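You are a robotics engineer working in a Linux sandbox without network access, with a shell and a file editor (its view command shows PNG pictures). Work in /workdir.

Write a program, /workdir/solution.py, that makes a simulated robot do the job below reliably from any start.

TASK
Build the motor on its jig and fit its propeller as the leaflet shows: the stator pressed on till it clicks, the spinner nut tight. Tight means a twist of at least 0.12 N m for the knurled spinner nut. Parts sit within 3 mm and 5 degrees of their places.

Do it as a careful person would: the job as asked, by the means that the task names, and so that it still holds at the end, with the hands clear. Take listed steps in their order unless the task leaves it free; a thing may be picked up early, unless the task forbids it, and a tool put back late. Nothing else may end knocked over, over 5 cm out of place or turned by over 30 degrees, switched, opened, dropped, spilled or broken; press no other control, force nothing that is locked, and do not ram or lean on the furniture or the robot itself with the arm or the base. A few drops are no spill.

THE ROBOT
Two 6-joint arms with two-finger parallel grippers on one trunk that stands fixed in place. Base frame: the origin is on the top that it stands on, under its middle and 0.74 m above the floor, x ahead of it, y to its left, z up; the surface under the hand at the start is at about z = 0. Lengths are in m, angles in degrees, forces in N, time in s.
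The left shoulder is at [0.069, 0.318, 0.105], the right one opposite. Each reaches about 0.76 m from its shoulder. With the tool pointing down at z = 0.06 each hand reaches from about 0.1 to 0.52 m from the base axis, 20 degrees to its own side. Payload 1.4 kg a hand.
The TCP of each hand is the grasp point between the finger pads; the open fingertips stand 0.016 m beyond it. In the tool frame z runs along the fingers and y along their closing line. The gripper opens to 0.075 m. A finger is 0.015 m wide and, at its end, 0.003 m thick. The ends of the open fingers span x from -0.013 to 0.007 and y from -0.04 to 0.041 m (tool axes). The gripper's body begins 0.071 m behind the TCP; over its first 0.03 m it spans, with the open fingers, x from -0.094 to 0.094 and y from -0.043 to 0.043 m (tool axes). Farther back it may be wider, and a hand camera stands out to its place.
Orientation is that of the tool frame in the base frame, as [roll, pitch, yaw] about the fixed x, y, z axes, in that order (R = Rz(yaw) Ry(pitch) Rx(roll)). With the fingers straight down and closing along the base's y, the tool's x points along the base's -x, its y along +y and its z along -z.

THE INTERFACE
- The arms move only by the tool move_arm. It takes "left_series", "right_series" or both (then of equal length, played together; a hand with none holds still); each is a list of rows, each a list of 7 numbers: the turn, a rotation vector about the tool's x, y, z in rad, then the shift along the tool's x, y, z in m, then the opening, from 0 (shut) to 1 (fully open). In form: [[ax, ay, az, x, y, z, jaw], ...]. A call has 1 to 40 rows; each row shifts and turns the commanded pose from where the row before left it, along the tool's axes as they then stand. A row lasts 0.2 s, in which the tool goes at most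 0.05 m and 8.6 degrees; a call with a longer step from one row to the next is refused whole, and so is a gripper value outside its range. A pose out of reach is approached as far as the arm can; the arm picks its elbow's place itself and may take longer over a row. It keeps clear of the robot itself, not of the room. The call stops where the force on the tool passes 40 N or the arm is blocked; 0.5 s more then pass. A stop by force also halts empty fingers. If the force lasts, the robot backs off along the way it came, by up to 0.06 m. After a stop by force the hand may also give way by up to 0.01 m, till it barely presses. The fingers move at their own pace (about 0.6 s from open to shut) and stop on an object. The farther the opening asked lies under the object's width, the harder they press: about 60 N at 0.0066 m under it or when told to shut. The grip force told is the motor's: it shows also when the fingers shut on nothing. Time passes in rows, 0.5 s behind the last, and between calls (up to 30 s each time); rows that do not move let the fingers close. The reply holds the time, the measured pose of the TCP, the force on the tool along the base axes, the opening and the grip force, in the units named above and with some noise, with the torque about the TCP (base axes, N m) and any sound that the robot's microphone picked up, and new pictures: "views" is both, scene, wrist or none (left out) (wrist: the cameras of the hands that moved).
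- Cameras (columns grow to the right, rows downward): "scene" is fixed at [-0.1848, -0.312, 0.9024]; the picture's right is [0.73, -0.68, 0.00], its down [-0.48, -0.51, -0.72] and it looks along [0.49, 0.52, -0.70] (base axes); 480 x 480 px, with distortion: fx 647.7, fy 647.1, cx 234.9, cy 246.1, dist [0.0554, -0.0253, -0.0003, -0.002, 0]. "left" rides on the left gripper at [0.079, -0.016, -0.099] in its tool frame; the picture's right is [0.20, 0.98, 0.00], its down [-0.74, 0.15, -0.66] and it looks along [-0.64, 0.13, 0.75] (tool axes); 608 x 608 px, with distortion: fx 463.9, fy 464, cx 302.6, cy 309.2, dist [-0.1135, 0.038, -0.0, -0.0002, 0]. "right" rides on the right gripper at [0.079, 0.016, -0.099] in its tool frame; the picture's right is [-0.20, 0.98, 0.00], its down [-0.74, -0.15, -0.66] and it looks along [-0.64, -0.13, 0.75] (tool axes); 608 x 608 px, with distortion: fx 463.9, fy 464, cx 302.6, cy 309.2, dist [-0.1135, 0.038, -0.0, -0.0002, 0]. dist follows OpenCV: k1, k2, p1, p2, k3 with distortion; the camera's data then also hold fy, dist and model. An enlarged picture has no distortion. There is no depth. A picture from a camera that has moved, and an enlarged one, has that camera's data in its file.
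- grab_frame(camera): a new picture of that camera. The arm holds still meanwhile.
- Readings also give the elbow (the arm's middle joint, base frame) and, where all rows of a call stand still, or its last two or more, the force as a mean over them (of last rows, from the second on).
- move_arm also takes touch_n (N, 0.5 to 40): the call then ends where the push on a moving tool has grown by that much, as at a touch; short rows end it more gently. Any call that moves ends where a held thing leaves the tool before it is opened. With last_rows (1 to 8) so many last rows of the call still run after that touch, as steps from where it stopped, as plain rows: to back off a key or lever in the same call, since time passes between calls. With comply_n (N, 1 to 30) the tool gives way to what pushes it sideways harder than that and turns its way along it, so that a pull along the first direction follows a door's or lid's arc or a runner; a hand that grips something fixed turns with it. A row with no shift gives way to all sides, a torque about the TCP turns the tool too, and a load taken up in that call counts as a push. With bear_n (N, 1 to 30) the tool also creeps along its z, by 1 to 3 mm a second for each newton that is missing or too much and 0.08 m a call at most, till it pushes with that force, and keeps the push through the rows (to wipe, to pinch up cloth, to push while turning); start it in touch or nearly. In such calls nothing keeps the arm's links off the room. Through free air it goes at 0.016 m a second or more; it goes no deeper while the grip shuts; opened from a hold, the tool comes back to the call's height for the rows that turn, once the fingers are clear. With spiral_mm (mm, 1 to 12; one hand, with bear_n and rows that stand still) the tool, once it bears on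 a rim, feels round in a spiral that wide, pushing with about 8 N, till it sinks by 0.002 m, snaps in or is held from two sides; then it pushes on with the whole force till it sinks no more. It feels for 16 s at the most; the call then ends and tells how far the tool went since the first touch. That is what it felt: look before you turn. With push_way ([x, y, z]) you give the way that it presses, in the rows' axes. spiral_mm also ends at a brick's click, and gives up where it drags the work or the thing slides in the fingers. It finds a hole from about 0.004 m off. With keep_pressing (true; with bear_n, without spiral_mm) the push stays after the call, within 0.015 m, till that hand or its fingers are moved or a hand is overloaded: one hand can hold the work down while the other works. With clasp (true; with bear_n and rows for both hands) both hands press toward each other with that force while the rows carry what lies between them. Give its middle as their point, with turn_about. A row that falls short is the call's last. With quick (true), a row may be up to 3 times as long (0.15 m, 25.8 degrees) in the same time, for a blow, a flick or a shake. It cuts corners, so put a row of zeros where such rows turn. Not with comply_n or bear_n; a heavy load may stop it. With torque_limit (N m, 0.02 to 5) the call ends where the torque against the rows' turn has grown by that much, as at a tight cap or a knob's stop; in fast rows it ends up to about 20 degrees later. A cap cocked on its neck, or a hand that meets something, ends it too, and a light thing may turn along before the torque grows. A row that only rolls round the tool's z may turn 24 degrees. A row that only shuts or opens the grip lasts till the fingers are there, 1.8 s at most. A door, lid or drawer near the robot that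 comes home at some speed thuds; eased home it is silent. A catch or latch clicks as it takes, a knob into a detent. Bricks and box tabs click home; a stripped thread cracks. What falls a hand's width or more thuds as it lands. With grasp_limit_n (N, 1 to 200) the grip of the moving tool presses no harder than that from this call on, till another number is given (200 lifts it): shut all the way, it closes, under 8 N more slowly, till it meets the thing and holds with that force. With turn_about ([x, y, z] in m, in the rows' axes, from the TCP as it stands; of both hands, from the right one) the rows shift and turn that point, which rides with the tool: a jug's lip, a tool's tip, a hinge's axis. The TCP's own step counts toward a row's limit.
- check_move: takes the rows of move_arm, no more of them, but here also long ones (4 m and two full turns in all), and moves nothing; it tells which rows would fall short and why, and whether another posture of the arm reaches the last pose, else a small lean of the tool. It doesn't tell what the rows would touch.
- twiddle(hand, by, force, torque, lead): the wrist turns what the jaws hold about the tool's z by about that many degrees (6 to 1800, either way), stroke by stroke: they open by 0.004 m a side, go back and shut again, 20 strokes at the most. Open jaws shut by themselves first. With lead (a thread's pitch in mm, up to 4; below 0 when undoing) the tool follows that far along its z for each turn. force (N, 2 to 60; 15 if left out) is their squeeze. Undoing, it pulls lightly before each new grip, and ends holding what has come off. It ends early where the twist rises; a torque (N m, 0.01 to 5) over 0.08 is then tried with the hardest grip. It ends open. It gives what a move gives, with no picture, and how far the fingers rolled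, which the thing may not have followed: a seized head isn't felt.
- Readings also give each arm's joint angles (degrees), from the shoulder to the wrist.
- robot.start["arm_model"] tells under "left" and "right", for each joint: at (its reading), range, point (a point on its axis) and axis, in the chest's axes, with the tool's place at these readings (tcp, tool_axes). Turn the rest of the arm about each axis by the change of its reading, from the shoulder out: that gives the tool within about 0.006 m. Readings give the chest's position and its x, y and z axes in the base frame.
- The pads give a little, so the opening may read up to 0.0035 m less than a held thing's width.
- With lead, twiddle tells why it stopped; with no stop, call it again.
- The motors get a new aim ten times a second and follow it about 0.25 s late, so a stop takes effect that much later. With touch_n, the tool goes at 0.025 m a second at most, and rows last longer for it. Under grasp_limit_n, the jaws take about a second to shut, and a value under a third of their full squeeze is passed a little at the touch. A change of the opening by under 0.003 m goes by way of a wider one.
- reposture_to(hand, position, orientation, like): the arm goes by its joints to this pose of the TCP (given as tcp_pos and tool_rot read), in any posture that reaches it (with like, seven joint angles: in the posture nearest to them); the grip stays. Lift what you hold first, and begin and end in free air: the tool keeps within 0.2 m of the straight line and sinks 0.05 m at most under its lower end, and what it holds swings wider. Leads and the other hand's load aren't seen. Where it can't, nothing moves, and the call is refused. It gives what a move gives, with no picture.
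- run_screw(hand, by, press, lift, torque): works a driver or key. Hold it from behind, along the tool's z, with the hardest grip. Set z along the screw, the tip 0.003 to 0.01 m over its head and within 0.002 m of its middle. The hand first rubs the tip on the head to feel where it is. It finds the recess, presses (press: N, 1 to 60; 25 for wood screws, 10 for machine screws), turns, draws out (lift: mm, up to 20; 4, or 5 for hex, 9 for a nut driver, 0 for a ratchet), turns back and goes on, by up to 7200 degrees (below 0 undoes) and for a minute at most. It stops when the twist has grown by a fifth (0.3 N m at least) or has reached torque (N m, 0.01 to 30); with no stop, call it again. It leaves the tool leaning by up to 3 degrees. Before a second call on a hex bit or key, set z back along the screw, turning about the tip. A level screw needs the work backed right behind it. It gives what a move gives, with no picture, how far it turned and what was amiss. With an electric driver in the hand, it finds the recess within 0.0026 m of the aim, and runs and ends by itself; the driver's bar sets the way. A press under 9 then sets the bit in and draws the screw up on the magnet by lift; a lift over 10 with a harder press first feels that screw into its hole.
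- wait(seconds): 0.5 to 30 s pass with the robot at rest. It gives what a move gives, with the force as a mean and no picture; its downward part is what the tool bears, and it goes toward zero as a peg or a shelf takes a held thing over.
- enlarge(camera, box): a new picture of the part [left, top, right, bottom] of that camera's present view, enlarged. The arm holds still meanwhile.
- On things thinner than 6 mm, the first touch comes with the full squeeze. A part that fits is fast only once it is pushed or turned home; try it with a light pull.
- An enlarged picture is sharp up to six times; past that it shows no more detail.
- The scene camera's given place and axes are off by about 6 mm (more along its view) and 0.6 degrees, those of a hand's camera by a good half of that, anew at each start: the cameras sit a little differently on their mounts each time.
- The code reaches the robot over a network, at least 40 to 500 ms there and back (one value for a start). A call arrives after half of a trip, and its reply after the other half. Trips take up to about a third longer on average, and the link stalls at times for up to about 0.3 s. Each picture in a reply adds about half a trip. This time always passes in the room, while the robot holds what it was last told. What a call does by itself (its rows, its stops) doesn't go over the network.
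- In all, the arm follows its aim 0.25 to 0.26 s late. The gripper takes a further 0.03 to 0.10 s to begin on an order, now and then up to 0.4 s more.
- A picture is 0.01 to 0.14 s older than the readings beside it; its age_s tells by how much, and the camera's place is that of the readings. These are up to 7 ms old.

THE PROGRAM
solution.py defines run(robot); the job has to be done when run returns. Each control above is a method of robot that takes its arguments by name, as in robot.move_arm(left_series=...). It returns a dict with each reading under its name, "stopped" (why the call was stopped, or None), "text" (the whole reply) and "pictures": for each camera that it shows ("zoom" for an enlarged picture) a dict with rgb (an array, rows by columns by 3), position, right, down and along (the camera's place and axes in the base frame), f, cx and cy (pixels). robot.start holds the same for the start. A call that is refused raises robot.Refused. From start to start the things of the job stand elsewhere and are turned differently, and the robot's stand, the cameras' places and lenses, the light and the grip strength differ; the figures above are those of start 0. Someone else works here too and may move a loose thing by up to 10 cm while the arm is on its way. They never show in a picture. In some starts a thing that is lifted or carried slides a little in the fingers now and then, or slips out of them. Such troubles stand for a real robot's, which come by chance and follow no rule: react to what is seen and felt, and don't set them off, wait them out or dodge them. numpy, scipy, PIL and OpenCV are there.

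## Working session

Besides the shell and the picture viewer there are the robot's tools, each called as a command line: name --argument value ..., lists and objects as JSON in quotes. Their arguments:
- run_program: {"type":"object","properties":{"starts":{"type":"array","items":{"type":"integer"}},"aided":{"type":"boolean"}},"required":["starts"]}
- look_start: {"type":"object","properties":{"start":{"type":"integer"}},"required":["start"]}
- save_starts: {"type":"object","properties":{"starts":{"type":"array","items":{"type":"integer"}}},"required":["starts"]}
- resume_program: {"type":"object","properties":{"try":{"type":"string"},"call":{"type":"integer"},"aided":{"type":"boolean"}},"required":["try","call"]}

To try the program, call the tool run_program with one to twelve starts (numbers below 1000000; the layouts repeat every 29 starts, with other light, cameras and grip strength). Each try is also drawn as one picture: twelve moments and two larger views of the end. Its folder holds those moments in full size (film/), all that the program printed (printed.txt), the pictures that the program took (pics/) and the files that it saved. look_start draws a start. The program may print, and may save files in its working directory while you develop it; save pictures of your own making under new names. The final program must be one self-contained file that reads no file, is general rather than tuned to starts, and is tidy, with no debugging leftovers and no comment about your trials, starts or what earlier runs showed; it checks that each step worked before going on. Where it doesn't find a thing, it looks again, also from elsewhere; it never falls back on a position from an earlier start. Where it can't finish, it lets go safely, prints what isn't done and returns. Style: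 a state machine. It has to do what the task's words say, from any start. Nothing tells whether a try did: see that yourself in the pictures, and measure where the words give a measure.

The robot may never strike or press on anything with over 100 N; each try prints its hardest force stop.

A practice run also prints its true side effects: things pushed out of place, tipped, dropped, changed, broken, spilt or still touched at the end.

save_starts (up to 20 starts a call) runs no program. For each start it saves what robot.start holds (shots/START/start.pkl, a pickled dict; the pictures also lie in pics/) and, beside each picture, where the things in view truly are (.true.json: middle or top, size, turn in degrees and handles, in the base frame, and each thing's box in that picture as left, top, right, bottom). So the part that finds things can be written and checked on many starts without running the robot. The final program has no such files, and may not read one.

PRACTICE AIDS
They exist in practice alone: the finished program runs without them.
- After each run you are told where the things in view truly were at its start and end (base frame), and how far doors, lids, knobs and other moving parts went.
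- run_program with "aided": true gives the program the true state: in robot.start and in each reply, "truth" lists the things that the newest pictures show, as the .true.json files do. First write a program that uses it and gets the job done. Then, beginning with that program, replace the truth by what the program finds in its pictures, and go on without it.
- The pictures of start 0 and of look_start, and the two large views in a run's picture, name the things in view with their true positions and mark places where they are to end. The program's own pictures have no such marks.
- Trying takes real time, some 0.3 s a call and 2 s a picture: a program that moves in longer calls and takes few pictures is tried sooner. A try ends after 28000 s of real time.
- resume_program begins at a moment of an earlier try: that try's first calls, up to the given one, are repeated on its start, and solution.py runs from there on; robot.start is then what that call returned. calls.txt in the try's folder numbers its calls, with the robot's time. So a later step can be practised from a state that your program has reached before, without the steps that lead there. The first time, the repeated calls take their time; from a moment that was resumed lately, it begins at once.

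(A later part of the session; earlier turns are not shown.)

```bash
cd /workdir && ls && cat mk.sh && wc -l src/*.py && cat xg.py
```

```text
__pycache__
dev.py
dv.py
e1.py
e10.py
e11.py
e12.py
e13.py
e14.py
e15.py
e16.py
e17.py
e18.py
e2.py
e3.py
e4.py
e5.py
e6.py
e7.py
e8.py
e9.py
ed.py
kin_test.py
mk.sh
mont.py
old
p1.py
p2.py
p3.py
p4.py
p5.py
p6.py
p7.py
pics
runs
shots
solution.py
src
start0
t1.py
t10.py
t11.py
t12.py
t13.py
t14.py
t15.py
t16.py
t17.py
t18.py
t19.py
t2.py
t20.py
t21.py
t22.py
t23.py
t24.py
t25.py
t26.py
t27.py
t28.py
t3.py
t30.py
t31.py
t32.py
t33.py
t34.py
t35.py
t36.py
t37.py
t38.py
t39.py
t4.py
t40.py
t41.py
t42.py
t43.py
t44.py
t45.py
t46.py
t5.py
t6.py
t7.py
t8.py
t9.py
v
xd.py
xe.py
xg.py
xl.py
xlib.py
xp.py
#!/bin/bash
cd /workdir; cat src/[a-g]_*.py "$@" > solution.py; python3 -m py_compile solution.py; python3 -m pyflakes solution.py 2>/dev/null | head; wc -l solution.py
   147 src/a_geom.py
   434 src/b_vision.py
   227 src/c_shapes.py
   273 src/d_arm.py
   160 src/e_bench.py
   314 src/f_plan.py
   812 src/g_job.py
  2367 total


# ================================================================ development wrappers
import pickle, time, os, traceback
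np.set_printoptions(precision=2, suppress=True, linewidth=200)
_out=open('out.txt','w'); _n=[0]; J=[None]
def now(): return J[0].link.state['t'] if J[0] else 0
def say(*a): print(f'{now():6.1f}',*a,file=_out,flush=True)
def mm(v): return np.round(np.asarray(v)*1e3,1)
def ax(F): return np.round(F[:2,2]/DEG,1)
def snap(tag,view,items=(),screens=(),**extra):
    _n[0]+=1; im=np.clip(view.rgb*1.3,0,255).astype(np.uint8)
    for k,(shape,frame) in enumerate(items):
        for p in Trace(view,shape,frame,screens).pixels: cv2.circle(im,tuple(int(round(c*16)) for c in p),14,[(255,0,255),(0,255,0)][k%2],-1,cv2.LINE_AA,4)
    cv2.putText(im,f'{_n[0]} {tag}',(5,18),0,0.6,(255,255,255),2)
    cv2.imwrite(f's{_n[0]:03d}.jpg',im[...,::-1]); return _n[0]
def wrap_method(cls,name,after=None,before=None):
    f=getattr(cls,name)
    def g(self,*a,**k):
        if before: before(self,*a,**k)
        r=f(self,*a,**k)
        if after: after(self,r,*a,**k)
        return r
    setattr(cls,name,g)
for s_ in State:
    if s_ is not State.DONE: wrap_method(Job,s_.name.lower(),before=lambda self,s_=s_:say('==',s_.name,self.step[0].name))
wrap_method(Job,'setback',before=lambda self,state,t:say('!! TROUBLE',state.name,t,'' if isinstance(t,Trouble) else traceback.format_exc()))
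def _match(self,r,view,kind,guess,spread,screens,tilt=0):
    n=snap(f'{kind.name} {r[1]:.2f}',view,[(kind.shape,r[0])],screens)
    say(f'   #{n}',kind.name,mm(r[0][:3,3]),'tilt',ax(r[0]),'yaw',round(heading(r[0])/DEG,1),'sup',round(r[1],2),'moved',mm(r[0][:3,3]-guess[:3,3]))
    if r[1]<kind.clear+.1: pickle.dump(dict(rgb=view.rgb,focal=view.focal,centre=view.centre,dist=view.dist,frame=view.frame,guess=guess,found=r[0],kind=kind.name,tools=[(a.tool,a.reading('grip_width')) for a in self.arms],jig=self.plan.jig,motor=[(k.name,f) for k,f in self.plan.motor]),open(f's{n:03d}.pkl','wb'))
wrap_method(Job,'match',_match)
def _cmp(self,r,*a):
    arm=self.builder; D=r[1]; say('REL',arm.held.name,mm(D[:3,3]),ax(D),'yaw',round(wrap(heading(D),np.pi/2)/DEG,1),'hold',mm(arm.hold[:3,3]),ax(arm.hold),'lag',mm(arm.tool[:3,3]-arm.aim[:3,3]),'F',arm.reading('contact_force'))
wrap_method(Job,'compare',_cmp)
def _about(self,r,arm,kinds):
    v=self.pictures[-1][2]; n=snap('about',v,[(s.kind.outline,s.frame) for s in self.bench.sightings],arm.screens())
    say(f'   #{n} about',arm.side,np.round(arm.reading('joint angles')),'leaflet',bool(self.bench.leaflet),' '.join(f"{s.kind.name.split()[-1][:4]}{np.round(s.place[:2]*1e3).astype(int)}{s.merit:.2f}" for s in self.bench.sightings if s.merit>.35))
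wrap_method(Job,'look_about',_about)
def _blades(self,r,arm,guess,screens=()):
    say('   blades',mm(r[:3,3]),ax(r),round(heading(r)/DEG,1))
wrap_method(Job,'sight_blades',_blades)
wrap_method(Job,'choose_grasp',lambda self,r,kind,frame,arms:say('   grasp by',self.carrier.side,'direct',self.direct,'roll',round(wrap(facing(self.axes)-self.carrier.azimuth(frame[:3,3]))/DEG),'lean',round(-np.arcsin(self.axes[2,0])/DEG),'strip',self.bench.strip_way(frame[:3,3]) if kind in RINGS else ''))
wrap_method(Job,'close_on',lambda self,r,arm,kind,*a:say('   closed',mm((inverse(arm.tool)@r)[:3,3]),'w',mm(arm.reading('grip_width')),arm.reading('finger_force')))
wrap_method(Job,'turn_nut',lambda self,r,*a,**k:say('   nut turned',round(r[0]/DEG,1),r[1],'total',round(self.turned/DEG)))
wrap_method(Planner,'viewpoint',lambda self,r,arm,*a:r[0]>4 and say('   viewpoint cost',arm.side,round(r[0],1)))
def _wedge(self,*a):
    h=self.helper; tips=carry(inverse(self.plan.jig),carry(h.tool,(0,0,FINGERTIP)))
    say('   wedge tips',mm(tips),'r',mm(np.hypot(*tips[:2])),'dip',round(-np.arcsin(h.tool[2,2])/DEG,1),'roll',round(np.arcsin(h.tool[2,1])/DEG,1),'low',mm(h.lowest(h.tool)),'w',mm(h.reading('grip_width')),'F',h.reading('contact_force'),'T',h.reading('wrist_torque'),'stroke',np.round(np.array(self.stroke or 0)/DEG))
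wrap_method(Job,'tighten',_wedge,_wedge)
def _pressed(self,r,*a):
    _wedge(self); v=self.helper.look(); snap('wedge',v)
    v=View(self.link.call('grab_frame',camera='scene')['pictures']['scene']); c=np.clip(v.project(carry(self.plan.jig,(0,0,.05))),45,435)
    snap('scene',View(self.link.call('enlarge',camera='scene',box=[int(e) for e in (*(c-45),*(c+45))])['pictures']['zoom']))
wrap_method(Job,'press_on_bell',_pressed,_wedge)
wrap_method(Arm,'follow',lambda self,r,*a,**k:J[0].way_out is not None and self is J[0].helper and _wedge(J[0]))
wrap_method(Job,'gauge',lambda self,r:say('   offsets',*[np.r_[a.offsets[0]/DEG,a.offsets[1:3]/MM,a.offsets[3:]/DEG] for a in self.arms],mm(self.plan.jig[:3,3]),ax(self.plan.jig)))
def _route(self,r,arm,goal):
    ends=[arm.tool,*r,goal]; P=[p for a,b in zip(ends,ends[1:]) for p in arm.way(a,b,.03)]; O=self.obstacles(arm)
    say('   route',arm.side,len(r),'stops to',mm(goal[:3,3]),'crowd',round(max(self.crowding(arm,p,O) for p in P),2),'slack',round(min(arm.slack(p) for p in P),1))
wrap_method(Planner,'route',_route)
def _call(self,r,control,**k):
    if control=='move_arm':
        t=' | '.join(l for l in r['text'].split('\n') if not l.startswith(('left_','right_','chest','t:')) and 'joints allow' not in l)[:400]
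        side='left' if 'left_series' in k else 'right'; F=np.array(r[side+'_contact_force'])
        if t.strip() or r['stopped'] or len(k)>1 or np.linalg.norm(F)>16: say('   reply',side,t,'F',F,'T',r[side+'_wrist_torque'],'roll',r[side+'_joint angles'][-1])
wrap_method(Link,'call',_call)
def run(robot):
    J[0]=job=Job(robot)
    try: job.run()
    except Exception: say(traceback.format_exc()); print(traceback.format_exc())
    say('END cpu',round(time.process_time()))
PROBE=0
def truth(self):
    T={t['name'].split()[-1]:t for t in [t for c in ('scene',self.builder.side) for t in self.link.call('grab_frame',camera=c).get('truth',[])]}
    g=lambda k:(T[k].get('yaw'),T[k].get('centre')[2]) if k in T else None
    return f"nut {g('nut')} bell {g('bell')} washer {g('washer')} prop {g('propeller')}"
def _tighten(self):
    global TIGHTENING_TORQUE
    say('   TRUTH',truth(self)); _wedge(self); keep=TIGHTENING_TORQUE
    for lim in (0.06,0.1,0.15,0.2,0.26,0.33,0.42,0.55)[:PROBE]:
        TIGHTENING_TORQUE=lim
        for k in range(30 if lim<.07 else 2):
            a,st=self.turn_nut(self.stroke,torque=lim,pace=2.5*DEG)
            say('   PROBE',lim,round(a/DEG,1),st,truth(self),self.link.heard); _wedge(self)
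            if st and (a<12*DEG or lim>.07): break
        if 'crack' in self.link.heard or not st: break
        if lim==0.2:
            for ul in (0.05,0.1,0.15,0.2):
                arm=self.builder; arm.set_jaws(0); b=facing(arm.tool); fr=self.plan.jig@dict(self.plan.motor)[NUT]
                s2=self.twist_nut(fr[:3,3]-arm.tool[:3,1]*(inverse(arm.tool)@fr)[1,3],-10*DEG,pace=1*DEG,torque_limit=ul)
                say('   PROBE UNDO',ul,s2,round(wrap(facing(arm.tool)-b)/DEG,1),truth(self))
                if not s2: break
            arm.set_jaws(0.036)
    self.tight=True; TIGHTENING_TORQUE=keep
    return State.ALIGN
if PROBE:
    Job.tighten=_tighten
    wrap_method(Job,'screw',lambda self,r:say('   TRUTH',truth(self)))
```

```bash
cd /workdir && cat src/g_job.py
```

```text
# ---------------------------------------------------------------- the job

TIGHTENING_TORQUE, LEAST_TORQUE = 0.21, 0.17
RUNNING_DOWN = 1550 * DEG
MOST_SETBACKS, MOST_VIEWS = 10, 30


class State(Enum):
    WAKE = auto()      # raise the hands and calibrate their cameras
    SCOUT = auto()     # find the jig and the leaflet
    GAUGE = auto()     # calibrate the arms on the jig
    SURVEY = auto()    # find all the parts
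    FIND = auto()      # search until the next part has been sighted
    INSPECT = auto()   # look at it closely and choose a grasp
    UNCOVER = auto()   # push aside a blade that stands over it
    GRASP = auto()
    RELAY = auto()     # set it down where the building arm can take it well
    FIT = auto()       # put it on the motor
    CHECK = auto()     # see that it is home
    SCREW = auto()     # one stroke of running the nut down
    BRACE = auto()     # hold the rotor with the other hand
    TIGHTEN = auto()   # one stroke of the nut against the held rotor
    ALIGN = auto()     # set the propeller as the leaflet shows it
    RECOVER = auto()   # free the hands after a setback
    FINISH = auto()
    DONE = auto()


def at_height(frame, height, eye):
    """A picture tells a thing's direction better than its distance: move it along the line of sight to that height."""
    line = frame[:3, 3] - eye
    return shifted(frame, line * (height - frame[2, 3]) / line[2])


class Job:
    """The state machine. Each state is the method of that name, and gives the next state."""

    def __init__(self, robot):
        self.link = Link(robot)
        self.arms = [Arm(self.link, side) for side in ('left', 'right')]
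        self.plan = Planner(self.arms)
        self.builder, self.helper = self.arms
        self.carrier, self.seen, self.axes, self.direct, self.offered = None, None, None, False, False
        self.pictures, self.focus, self.views, self.relays = [], None, 0, 0
        self.setbacks, self.resume, self.given_up, self.last_resorts = 0, None, False, 0
        self.blade_way, self.turned, self.way_out, self.stroke, self.strokes = None, 0.0, None, None, []
        self.clicked, self.tight, self.aligned = False, False, False

    def run(self):
        state = State.WAKE
        while state is not State.DONE:
            try:
                state = getattr(self, state.name.lower())()
            except Exception as trouble:
                state = self.setback(state, trouble)

    @property
    def bench(self):
        return self.plan.bench

    @property
    def step(self):
        """The part that is next, and its height when it is home."""
        return STEPS[min(len(self.plan.motor), len(STEPS) - 1)]

    # -- looking

    def go(self, arm, goal):
        self.plan.park(self.plan.other(arm))
        self.plan.travel(arm, goal)

    def go_and_face(self, arm, point, distance, turn=0.0):
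        self.go(arm, cheapest([self.plan.viewpoint(arm, point, distance, turn)], 'place to look from'))

    def look_about(self, arm, kinds):
        view = arm.look()
        self.bench.digest(view, arm.screens(), kinds)
        self.pictures.append((arm, arm.read_pose(), view))
        view.maps.clear()
        jig = self.plan.jig if self.plan.jig is not None else getattr(self.bench.best(JIG), 'frame', None)
        if jig is not None:
            self.bench.find_leaflet(jig[:3, 3])
        if self.plan.motor:
            self.bench.forget(self.plan.jig[:3, 3], 0.02)

    def look_further(self, focus, radius, kinds):
        arm, tool = self.plan.next_view(focus, radius)
        arm.opening = FULL_OPENING
        self.go(arm, tool)
        self.look_about(arm, kinds)
        self.views += 1

    def wanted(self):
        return [kind for kind in PARTS if any(kind is part for part, _ in STEPS[len(self.plan.motor):])]

    def match(self, view, kind, guess, spread, screens, tilt=0.03):
        """The pose of a thing within spread of the guess, and how clearly it is there."""
        shape = kind.shape
        slack = (0.006, 0.006, min(spread, 0.012), tilt, tilt, 0.05 if shape.symmetry else 0.001)
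        best = locate(view, shape, [guess], spread, slack, screens)
        if best[1] < kind.clear + 0.25 and shape.symmetry:
            guesses = [guess @ upright(0, 0, 0, turn) for turn in wrap(shape.turns, shape.symmetry * DEG)]
            best = max(best, locate(view, shape, guesses, spread, slack, screens), key=lambda found: found[1])
        if best[1] < kind.clear + 0.25 and kind in RINGS:
            middle, flat = carry(guess, (0, 0, kind.height / 2)), upright(*guess[:3, 3])
            for tilted in (16 * DEG, 32 * DEG):
                guesses = [swung(flat, middle, level_way(way * DEG) * tilted) for way in range(0, 360, 30)]
                found = locate(view, shape, guesses, spread, (*slack[:3], 0.2, 0.2, 0.001), screens)
                best = max(best, found, key=lambda found: found[1])
        return best[:2]

    def sight(self, arm, kind, guess, spread, screens=(), tilt=0.03):
        """Measure a thing from an enlarged picture, looking wider if it is not clear at once."""
        for reach in (spread, max(2.5 * spread, 0.012)):
            view = arm.look_at(carry(guess, (0, 0, kind.height / 2)), np.hypot(kind.radius, kind.height / 2) + reach + 0.002)
            frame, support = self.match(view, kind, guess, reach, [*arm.screens(), *screens], tilt)
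            if support > kind.clear:
                return frame
        raise Trouble(f'the {kind.name} is not to be seen where it should be')

    def sight_blades(self, arm, guess, screens=()):
        """The propeller's pose, from a picture that takes in its blades."""
        view, shape = arm.look(), PROPELLER.outline
        guesses = [guess @ upright(0, 0, 0, turn) for turn in wrap(shape.turns, np.pi)]
        frame, support, _ = locate(view, shape, guesses, 0.005, (0.004, 0.004, 0.002, 0.03, 0.03, 0.05), [*arm.screens(), *screens])
        if support < 0.25:
            raise Trouble("the propeller's blades are not to be seen")
        return frame

    def motor_screens(self, without=None):
        """What the jig and the parts on it hide."""
        parts = [(kind.cover, self.plan.jig @ frame) for kind, frame in self.plan.motor if kind is not without]
        return parts if without is FOOT else parts + [(JIG.cover, self.plan.jig)]

    def sight_motor(self, arm, spread, screens=()):
        """Measure the jig; gives its frame, moved over to the stud if the bell is on."""
        plan, parts = self.plan, dict(self.plan.motor)
        try:
            plan.jig = self.sight(arm, SEAT if parts else JIG, plan.jig, spread, [*self.motor_screens(FOOT), *screens], 0.02)
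        except Trouble:
            if BELL not in parts:
                raise
            bell = self.sight(arm, BELL, plan.jig @ parts[BELL], spread, [*self.motor_screens(BELL), *screens])
            plan.jig = shifted(plan.jig, bell[:3, 3] - (plan.jig @ parts[BELL])[:3, 3])
        if BELL not in parts:
            return plan.jig
        guess = plan.jig @ parts[BELL]
        view = arm.look_at(carry(guess, (0, 0, 0.03)), 0.042)
        bell, support = self.match(view, BELL, guess, 0.002, [*arm.screens(), *self.motor_screens(BELL), *screens])
        if support < BELL.clear:
            return plan.jig
        self.remember(BELL, bell)
        return pose(carry(bell, (0, 0, BELL.height)) - plan.jig[:3, 2] * NUT.mouth, plan.jig[:3, :3])

    def remember(self, kind, frame):
        self.plan.motor = [(part, inverse(self.plan.jig) @ frame if part is kind else old) for part, old in self.plan.motor]

    def sight_held(self, arm, screens=()):
        """Measure the held part, which may have slid or swung between the fingers."""
        if not arm.grips(arm.held):
            raise Trouble(f'the {arm.held.name} is no longer between the fingers')
        kind, frame, screens = arm.held, arm.tool @ arm.hold, [*arm.screens(), *screens]
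        for spread in (0.002, 0.008):
            view = arm.look_at(carry(frame, (0, 0, kind.height / 2)), np.hypot(kind.radius, kind.height / 2) + spread + 0.002)
            found, support = self.match(view, kind, frame, spread, screens)
            if support > kind.clear:
                break
            if support > 0.6 * kind.clear and np.linalg.norm(found[:3, 3] - frame[:3, 3]) < 0.002:
                return frame
        else:
            pivot, hinge = carry(arm.tool, (0, 0, 0.012)), arm.tool[:3, 1]
            swings = [swung(frame, pivot, hinge * angle * DEG) for angle in (-50, -36, -23, -11, 11, 23, 36, 50)]
            found, support = max((self.match(view, kind, guess, 0.005, screens, 0.12) for guess in swings), key=lambda fit: fit[1])
            if support < kind.clear:
                raise Trouble(f'the {kind.name} is not to be seen between the fingers')
        arm.hold = inverse(arm.tool) @ found
        return found

    def compare(self, spread=0.003):
        """The frame of the motor's axis, and the held part's pose in it."""
        arm = self.builder
        part = self.sight_held(arm, self.motor_screens())
        axis = self.sight_motor(arm, spread, [(arm.held.cover, part)])
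        return axis, inverse(axis) @ part

    # -- getting to know the bench

    def wake(self):
        scene = View(self.link.robot.start['pictures']['scene'])
        self.bench.digest(scene, [], [JIG], farthest=1.5)
        self.pictures = [(None, None, scene)]
        self.focus = self.bench.best(JIG).place if self.bench.best(JIG) else scene.on_plane(scene.centre, 0.0)
        for arm in self.arms:
            polar = to_polar(arm.base, arm.tool)
            high = arm.raised(polar[0], roll=polar[5])
            if arm.tool[2, 3] < 0.2:
                arm.move(from_polar(arm.base, polar + (0, -0.03, 0.05, -10 * DEG, 0, 0)), high)
            arm.move(high)
        for arm in self.arms:
            self.plan.park(arm)
            for turn in (-25, -45, 0):
                if arm.calibrate_camera():
                    break
                self.go(arm, arm.raised(turn * DEG * arm.outward, 20 * DEG))
            else:
                raise Trouble(f'the {arm.side} camera does not show its fingertips clearly')
        self.bench.searched[:] = 0
        return State.SCOUT

    def scout(self):
        jig = self.bench.best(JIG)
        if jig and self.views >= 2 and (self.bench.leaflet or self.views >= 10):
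            self.plan.jig = jig.frame
            self.builder, self.helper = sorted(self.arms, key=lambda arm: apart(arm.base, jig.place))
            return State.GAUGE
        if self.views >= 24:
            self.views = 0
            raise Trouble('the jig is not to be found')
        self.look_further(jig.place + (0.12, 0, 0) if jig else self.focus, 0.25, [JIG])
        return State.SCOUT

    def gauge(self):
        plan, looks = self.plan, []
        for arm, distance, turn in ((self.helper, 0.34, 80), (self.helper, 0.34, -80), (self.builder, 0.34, 80),
                                    (self.builder, 0.3, -80), (self.builder, 0.2, 0)):
            turn += (0, 40, -40)[self.setbacks % 3]
            self.go_and_face(arm, carry(plan.jig, (0, 0, 0.02)), distance, turn * DEG)
            self.bench.sightings = []
            self.look_about(arm, [JIG])
            if self.bench.best(JIG):
                seen = self.sight(arm, JIG, self.bench.best(JIG).frame, 0.005, tilt=0.08)
                looks.append((arm, arm.read_pose(), inverse(arm.tool) @ seen))
                plan.jig = calibrate_arms(self.arms, looks, seen)
        if len(looks) < 4 or not self.bench.best(JIG):
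            self.resume, self.views = State.SCOUT, 0
            raise Trouble('the jig is not to be seen from all sides')
        plan.jig = self.builder.tool @ looks[-1][2]
        leaflet, plan.bench = self.bench.leaflet, Bench(doubt=0.003)
        self.bench.leaflet = leaflet
        for arm, read, view in self.pictures:
            if arm:
                view.frame = arm.corrected(read) @ arm.mount
            self.bench.digest(view, [(gripper(round(FULL_OPENING / MM)), arm.corrected(read))] if arm else [], PARTS if arm else [])
        self.bench.find_leaflet(plan.jig[:3, 3])
        self.focus, self.views, self.setbacks = plan.jig[:3, 3], 0, 0
        return State.SURVEY

    def survey(self):
        sure = [seen.kind for seen in self.bench.sightings if seen.merit > 0.5]
        if all(kind in sure for kind in PARTS) or self.views >= 12:
            self.views = 0
            return State.FIND
        self.look_further(self.focus, 0.35, PARTS)
        return State.SURVEY

    # -- fetching a part

    def find(self):
        kind, _ = self.step
        if self.views >= MOST_VIEWS:
            self.given_up = True
            raise Trouble(f'the {kind.name} is not to be found')
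        self.seen = self.bench.best(kind)
        if self.seen and self.seen.merit > 0.48 - 0.025 * self.views:
            return State.INSPECT
        if self.views % 10 == 9:
            self.bench.mistakes, self.plan.visited = [], []
            self.bench.search_anew(self.focus)
            if self.offered:
                self.views += 1
                return State.CHECK
        self.bench.doubt = 0.003 if self.views < 6 else 0.02
        self.look_further(self.focus, 0.15 + 0.02 * self.views, self.wanted() if self.views < 6 else [kind])
        return State.FIND

    def choose_grasp(self, kind, frame, arms):
        """Straight to the jig if the building arm can; else the best grasp of any, to set the part down first."""
        options = []
        if self.builder in arms and tilt_of(frame) < 12 * DEG:
            options.append((*self.plan.grasp(self.builder, kind, frame, True), self.builder, True))
        for arm in arms:
            cost, axes = self.plan.grasp(arm, kind, frame, False)
            options.append((cost + 2 + 3 * self.relays, axes, arm, False))
        self.axes, self.carrier, self.direct = cheapest(options, f'way to grasp the {kind.name}')

    def inspect(self):
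        kind, expected = self.seen.kind, self.seen
        self.focus, turn = expected.place, (0, 60, -60)[(self.setbacks + len(self.bench.mistakes)) % 3] * DEG
        try:
            self.choose_grasp(kind, expected.frame, self.arms)
        except Trouble:
            self.carrier = min(self.arms, key=lambda arm: apart(arm.base, expected.place))
        options = []
        for arm in self.arms:
            arm.opening = FULL_OPENING
            cost, tool = self.plan.viewpoint(arm, expected.place + UP * kind.height / 2, 0.3 if kind is PROPELLER else 0.23, turn)
            options.append((cost + 4 * (arm is not self.carrier), arm, tool))
        try:
            arm, tool = cheapest(options, f'place to look at the {kind.name} from')
        except Trouble:
            return self.discard(expected)
        self.go(arm, tool)
        self.bench.sightings = [seen for seen in self.bench.sightings if seen is not expected]
        self.look_about(arm, self.wanted())
        near = [seen.frame for seen in self.bench.sightings if seen.kind is kind and apart(seen.place, expected.place) < 0.035]
< truncated lines 308-528 >
...        arm.follow((shifted(swung(arm.aim, middle, -hinge * tilt), 0.002 * (low - UP)), 0.0006))
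            axis, part = self.compare()
            if STATOR.mouth - part[2, 3] > STATOR.catch and np.hypot(*part[:2, 3]) < 0.002:
                arm.follow((pose((*arm.tool[:2, 3], arm.aim[2, 3]), arm.aim[:3, :3]), 0.002))
                return
            arm.relax()
            arm.push(UP * 0.014, stride=0.003)
        raise Trouble('the stator does not slip on')

    def push_home(self, rest):
        """Push the part down till it is home; the stator must also click."""
        arm, kind = self.builder, self.builder.held
        self.link.heard.discard('snap')
        left = (inverse(self.plan.jig) @ arm.tool @ arm.hold)[2, 3] - rest
        for force in (9, 14, 20, 26) if kind is STATOR else (4, 7, 10, 14):
            arm.push(-UP * (left + force * MM - (arm.tool[2, 3] - arm.aim[2, 3])))
            left = self.compare()[1][2, 3] - rest
            self.clicked |= kind is STATOR and 'snap' in self.link.heard
            if left < kind.blur and (kind is not STATOR or self.clicked):
                return
            arm.push(*(0.003 * level_way(way * DEG) for way in (0, 120, 180, 240, 300, 0, 60, 180)), stride=0.002)
        raise Trouble(f'the {kind.name} does not go home')

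    def start_thread(self, axis, yaw):
        """Set the nut on the stud and give it its first turn."""
        arm, plan = self.builder, self.plan
        for _ in range(3):
            self.tap_in(axis, yaw)
            _, last = plan.stroke(arm, -np.arcsin(arm.tool[2, 0]), plan.obstacles(arm, spare=plan.jig[:3, 3]))
            self.turned = np.clip((facing(arm.tool) - last + 0.5) % (2 * np.pi) - 0.5, 30 * DEG, 200 * DEG)
            self.twist_nut((arm.tool @ arm.hold)[:3, 3], self.turned)
            if not self.comes_off():
                return
            arm.push(UP * 0.012)
        raise Trouble('the nut does not catch the thread')

    def comes_off(self):
        """Pull lightly; a nut that has caught stays down, or takes the rotor along."""
        arm = self.builder
        axis, pressed = self.compare()
        arm.push(UP * 0.008)
        nut = self.sight_held(arm, self.motor_screens())
        rise = nut[2, 3] - (axis @ pressed)[2, 3]
        guess, screens = self.plan.jig @ dict(self.plan.motor)[BELL], [*arm.screens(), *self.motor_screens(BELL), (NUT.cover, nut)]
        view = arm.look_at(carry(guess, (0, 0, 0.03)), 0.042)
        fits = [self.match(view, BELL, shifted(guess, UP * lift), 0.002, screens) for lift in (0.0, rise)]
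        bell, support = max(fits, key=lambda found: found[1])
        arm.push(-UP * 0.008)
        return support > BELL.clear + 0.15 and rise - (bell[2, 3] - guess[2, 3]) > 0.003

    def in_place(self, part):
        """Whether the step's part is home at that pose on the motor; the nut only has to stand on its thread."""
        kind, rest = self.step
        high = part[2, 3] - (kind.mouth if kind is NUT else rest)
        return high < kind.blur + 0.001 and np.hypot(*part[:2, 3]) < 0.003 and tilt_of(part) < 6 * DEG

    def check(self):
        arm, (kind, rest) = self.builder, self.step
        arm.opening = FULL_OPENING
        for turn in ((0, 70), (-35, 35), (-70, 0))[self.setbacks % 3]:
            self.go_and_face(arm, carry(self.plan.jig, (0, 0, rest)), 0.2, turn * DEG)
            axis = self.sight_motor(arm, 0.005)
            view = arm.look_at(carry(axis, (0, 0, (rest + kind.mouth + kind.height) / 2)), kind.radius + 0.018)
            screens, start = [*arm.screens(), *self.motor_screens()], axis
            if kind is PROPELLER:
                start = axis @ upright(0, 0, 0, heading(inverse(axis) @ self.sight_blades(arm, shifted(axis, UP * rest))))
            fits = [self.match(view, kind, start @ upright(0, 0, height), 0.002, screens)
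                    for height in np.arange(rest, kind.mouth + 0.003, 0.005)]
            frame, support = max(fits, key=lambda found: found[1] + 0.15 * self.in_place(inverse(axis) @ found[0]))
            if support > 0.8 * kind.clear:
                break
        else:
            self.bench.search_anew(axis[:3, 3])
            self.resume = State.FIND
            raise Trouble(f'the {kind.name} is not to be seen on the motor')
        if not self.in_place(inverse(axis) @ frame):
            self.seen, self.resume = Sighting(kind, frame, 1.0), State.GRASP
            self.choose_grasp(kind, frame, [arm])
            raise Trouble(f'the {kind.name} does not sit in its place')
        self.plan.motor.append((kind, inverse(self.plan.jig) @ frame))
        self.bench.sightings = [seen for seen in self.bench.sightings if seen.kind in self.wanted()]
        self.bench.mistakes, self.pictures, self.offered = [], [], False
        self.plan.visited, self.plan.grasps_tried, self.plan.shyness = [], [], 0.0
        self.focus, self.views, self.setbacks, self.relays = axis[:3, 3], 0, 0, 0
        return State.SCREW if kind is NUT else State.FIND

    # -- the nut

    def sight_nut(self, guess, spread, tilt=0.03):
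        """Measure the nut on the motor, whose height is about known from how far it has been turned."""
        arm, jig = self.builder, self.plan.jig
        frame = self.sight(arm, NUT, guess, spread, self.motor_screens(NUT), tilt)
        height = jig[2, 3] + np.interp(self.turned, (0, RUNNING_DOWN), (NUT.mouth, dict(STEPS)[NUT])) + 0.001
        frame = at_height(frame, np.clip(frame[2, 3], height - 0.002, height + 0.002), (arm.tool @ arm.mount)[:3, 3])
        if apart(frame[:3, 3], jig[:3, 3]) > 0.012:
            raise Trouble('the nut is not to be seen on the axis')
        return upright(*frame[:3, 3])

    def twist_nut(self, middle, angle, pace=7 * DEG, press=0.008, **options):
        """Turn the gripped nut clockwise, pressing lightly; gives whether the torque limit ended the turn."""
        arm = self.builder
        start = shifted(arm.tool, -UP * press)
        arm.follow((start, 0.003))
        turns = np.linspace(0, -angle, int(abs(angle) / pace) + 2)[1:]
        stopped = arm.follow(*((swung(start, middle, UP * turn), 0.02) for turn in turns), **options)
        arm.relax()
        return stopped

    def turn_nut(self, stroke, angle=np.inf, torque=TIGHTENING_TORQUE, **options):
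        """Grip the nut, turn it clockwise by up to that angle, and let go; gives how far it went and whether it was stopped."""
        arm, (lean, first, last) = self.builder, stroke
        angle = min(angle, first - last)
        first = (first + last + angle) / 2
        axes, frame = fingers_down(first, lean), self.plan.jig @ dict(self.plan.motor)[NUT]
        arm.opening = NUT.width + 0.014
        if np.linalg.norm(arm.tool[:3, 3] - carry(frame, (0, 0, 0.022))) < 0.015:
            azimuth = arm.azimuth(frame[:3, 3])
            now = first + wrap(facing(arm.tool) - azimuth) - wrap(first - azimuth)
            yaws = np.linspace(now, first, int(abs(first - now) / (7 * DEG)) + 2)
            arm.move(*(tipped(carry(frame, (0, 0, NUT.tips + 0.003)), fingers_down(yaw, lean)) for yaw in yaws))
        else:
            frame = self.come_over(arm, NUT, frame, axes, self.sight_nut)
        frame = self.close_on(arm, NUT, frame, axes, self.sight_nut)
        self.remember(NUT, frame)
        before, middle = facing(arm.tool), frame[:3, 3] - arm.tool[:3, 1] * (inverse(arm.tool) @ frame)[1, 3]
        stopped = self.twist_nut(middle, angle, torque_limit=torque, **options)
        arm.set_jaws(NUT.width + 0.014)
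        return wrap(before - facing(arm.tool) - angle / 2) + angle / 2, stopped

    def screw(self):
        """Pressing keeps the rotor from turning along until the nut is down."""
        if self.turned >= RUNNING_DOWN:
            return State.BRACE
        self.plan.park(self.helper)
        angle, stopped = self.turn_nut(self.plan.free_stroke(self.builder), RUNNING_DOWN - self.turned + 30 * DEG, press=0.011)
        self.turned += angle
        return State.BRACE if stopped else State.SCREW

    def look_down(self):
        """Measure the motor from above; gives the propeller's turn on the jig."""
        arm, plan = self.builder, self.plan
        arm.move(plan.aloft(arm, arm.tool, 0.125), stride=0.02)
        arm.opening = FULL_OPENING
        self.go_and_face(arm, carry(plan.jig, (0, 0, 0.08)), 0.22, (0, 60, -60)[self.setbacks % 3] * DEG)
        axis = self.sight_motor(arm, 0.005)
        if NUT in dict(plan.motor):
            guess = axis @ upright(0, 0, dict(plan.motor)[NUT][2, 3])
            self.remember(NUT, self.sight(arm, NUT, guess, 0.004, self.motor_screens(NUT)))
        frame = self.sight_blades(arm, axis @ upright(0, 0, dict(STEPS)[PROPELLER]), self.motor_screens(PROPELLER))
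        self.remember(PROPELLER, frame)
        return heading(inverse(plan.jig) @ frame)

    def set_blades(self, goal, tolerance):
        """The nut, once it is down, turns the rotor and the propeller along; it is only ever turned clockwise."""
        for _ in range(6):
            miss = (self.look_down() - goal + tolerance) % np.pi - tolerance
            if miss < tolerance:
                return
            self.turn_nut(self.plan.free_stroke(self.builder), miss, pace=(5 if miss > 30 * DEG else 2) * DEG, press=0.004)
        raise Trouble('the propeller does not turn along with the nut')

    def brace(self):
        """Grip the bell from the side with the other hand, between the blades."""
        arm, plan = self.helper, self.plan
        arm.opening = BELL.width + 0.014
        yaw, self.stroke = plan.bracing(arm, self.builder)
        plan.braces_tried.append(yaw)
        self.set_blades(yaw - heading(plan.jig), 10 * DEG)
        start = shifted(on_bell(plan.jig, yaw, 0.05), UP * 0.012)
        self.go(arm, plan.aloft(arm, start, CRUISE - 0.02))
        arm.settle(start, 0.01)
        axis = self.sight(arm, PROFILE, plan.jig, 0.012, tilt=0.08)
        self.way_out, self.strokes = shifted(on_bell(axis, yaw, 0.05), UP * 0.012), []
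        arm.settle(on_bell(axis, yaw, 0.02), 0.006)
        for _ in range(6):
            axis = self.sight(arm, PROFILE, axis, 0.005, tilt=0.04)
            miss = on_bell(axis, yaw)[:3, 3] - arm.tool[:3, 3]
            if np.hypot(miss[0], miss[1]) < 0.0025 and abs(miss[2]) < 0.004:
                break
            arm.move(on_bell(axis, yaw), stride=0.003)
        arm.set_jaws(0)
        if not arm.grips(BELL):
            raise Trouble('the fingers did not close on the bell')
        arm.relax()
        return State.TIGHTEN

    def release_brace(self):
        if self.way_out is not None:
            arm, back, self.way_out = self.helper, self.way_out, None
            arm.set_jaws(BELL.width + 0.014)
            arm.move(back, stride=0.006)
            arm.move(self.plan.aloft(arm, back, CRUISE), stride=0.015)

    def tighten(self):
        """The nut is tight when it stops the hand twice running, and hardly moves the second time."""
        torque = TIGHTENING_TORQUE if self.setbacks < 2 else LEAST_TORQUE
        angle, stopped = self.turn_nut(self.stroke, torque=torque, pace=2.5 * DEG)
        self.strokes.append(stopped)
        if not self.helper.grips(BELL):
            raise Trouble('the fingers have slipped off the bell')
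        if self.strokes[-2:] == [True, True] and angle < 10 * DEG:
            self.tight = True
            return State.ALIGN
        if len(self.strokes) > 10:
            raise Trouble('the nut does not come tight')
        return State.TIGHTEN

    def align(self):
        self.release_brace()
        self.plan.park(self.helper)
        self.set_blades(self.blade_way, 3 * DEG)
        self.aligned = True
        if dict(self.plan.motor)[NUT][2, 3] > dict(STEPS)[NUT] + 0.0025:
            self.tight, self.aligned, self.resume = False, False, State.BRACE
            raise Trouble('the nut has stopped before it is down')
        return State.FINISH

    # -- setbacks and the end

    def setback(self, state, trouble):
        print(f'{state.name}: {trouble}')
        self.setbacks += 1
        if isinstance(trouble, Blocked):
            self.plan.shyness += 0.012
        if state is State.FINISH:
            self.last_resorts += 1
            return State.FINISH if self.last_resorts < 4 else self.report()
        if self.resume is None and state is State.GRASP and apart(self.seen.place, self.plan.jig[:3, 3]) < 0.02:
            self.resume = State.CHECK
        if self.resume is None:
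            self.resume = {State.INSPECT: State.FIND, State.GRASP: State.FIND, State.RELAY: State.FIND,
                           State.FIT: State.CHECK, State.TIGHTEN: State.BRACE}.get(state, state)
        return State.FINISH if self.given_up or self.setbacks > MOST_SETBACKS else State.RECOVER

    def on_motor(self, arm):
        """Whether the held part is so far on that lifting it might take the motor apart."""
        part = inverse(self.plan.jig) @ arm.tool @ arm.hold
        return np.hypot(*part[:2, 3]) < 0.004 and part[2, 3] < arm.held.mouth + (0.0035 if arm.held is NUT else -arm.held.catch)

    def back_off(self, arm):
        """Rise clear of the work; gives whether the hand still has a part."""
        if arm.held and arm.grips(arm.held) and not self.on_motor(arm):
            arm.relax()
            arm.move(self.plan.aloft(arm, arm.tool, arm.lowest(arm.tool) + 0.03), stride=0.004)
            return True
        if arm.held:
            self.focus = arm.tool[:3, 3]
            self.bench.search_anew(self.focus)
        if not arm.parked:
            self.let_go(arm, 0.03)
        return False

    def recover(self):
        """A part still in the hand is set down and taken anew."""
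        self.release_brace()
        laden = [arm for arm in self.arms if self.back_off(arm)]
        state, self.resume = self.resume, None
        if laden:
            self.carrier = laden[0]
            return State.FIT if state is State.FIT else State.RELAY
        return State.CHECK if state is State.FIT else state

    def finish(self):
        """Leave both hands empty and clear; a part that cannot be carried off is set down where it is."""
        self.release_brace()
        for arm in self.arms:
            if self.last_resorts == 0 and self.back_off(arm):
                self.set_down(arm)
            elif arm.held:
                arm.touch_down()
                self.let_go(arm, 0.03)
        for arm in self.arms:
            self.plan.park(arm)
        return self.report()

    def report(self):
        undone = [f'fit the {kind.name}' for kind, _ in STEPS[len(self.plan.motor):]]
        undone += [] if self.tight else ['tighten the nut']
        undone += [] if self.aligned else ['set the propeller square']
        print('Not done: ' + ', '.join(undone) if undone else 'The motor is built and its nut is tight.')
        return State.DONE


def run(robot):
    Job(robot).run()
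```

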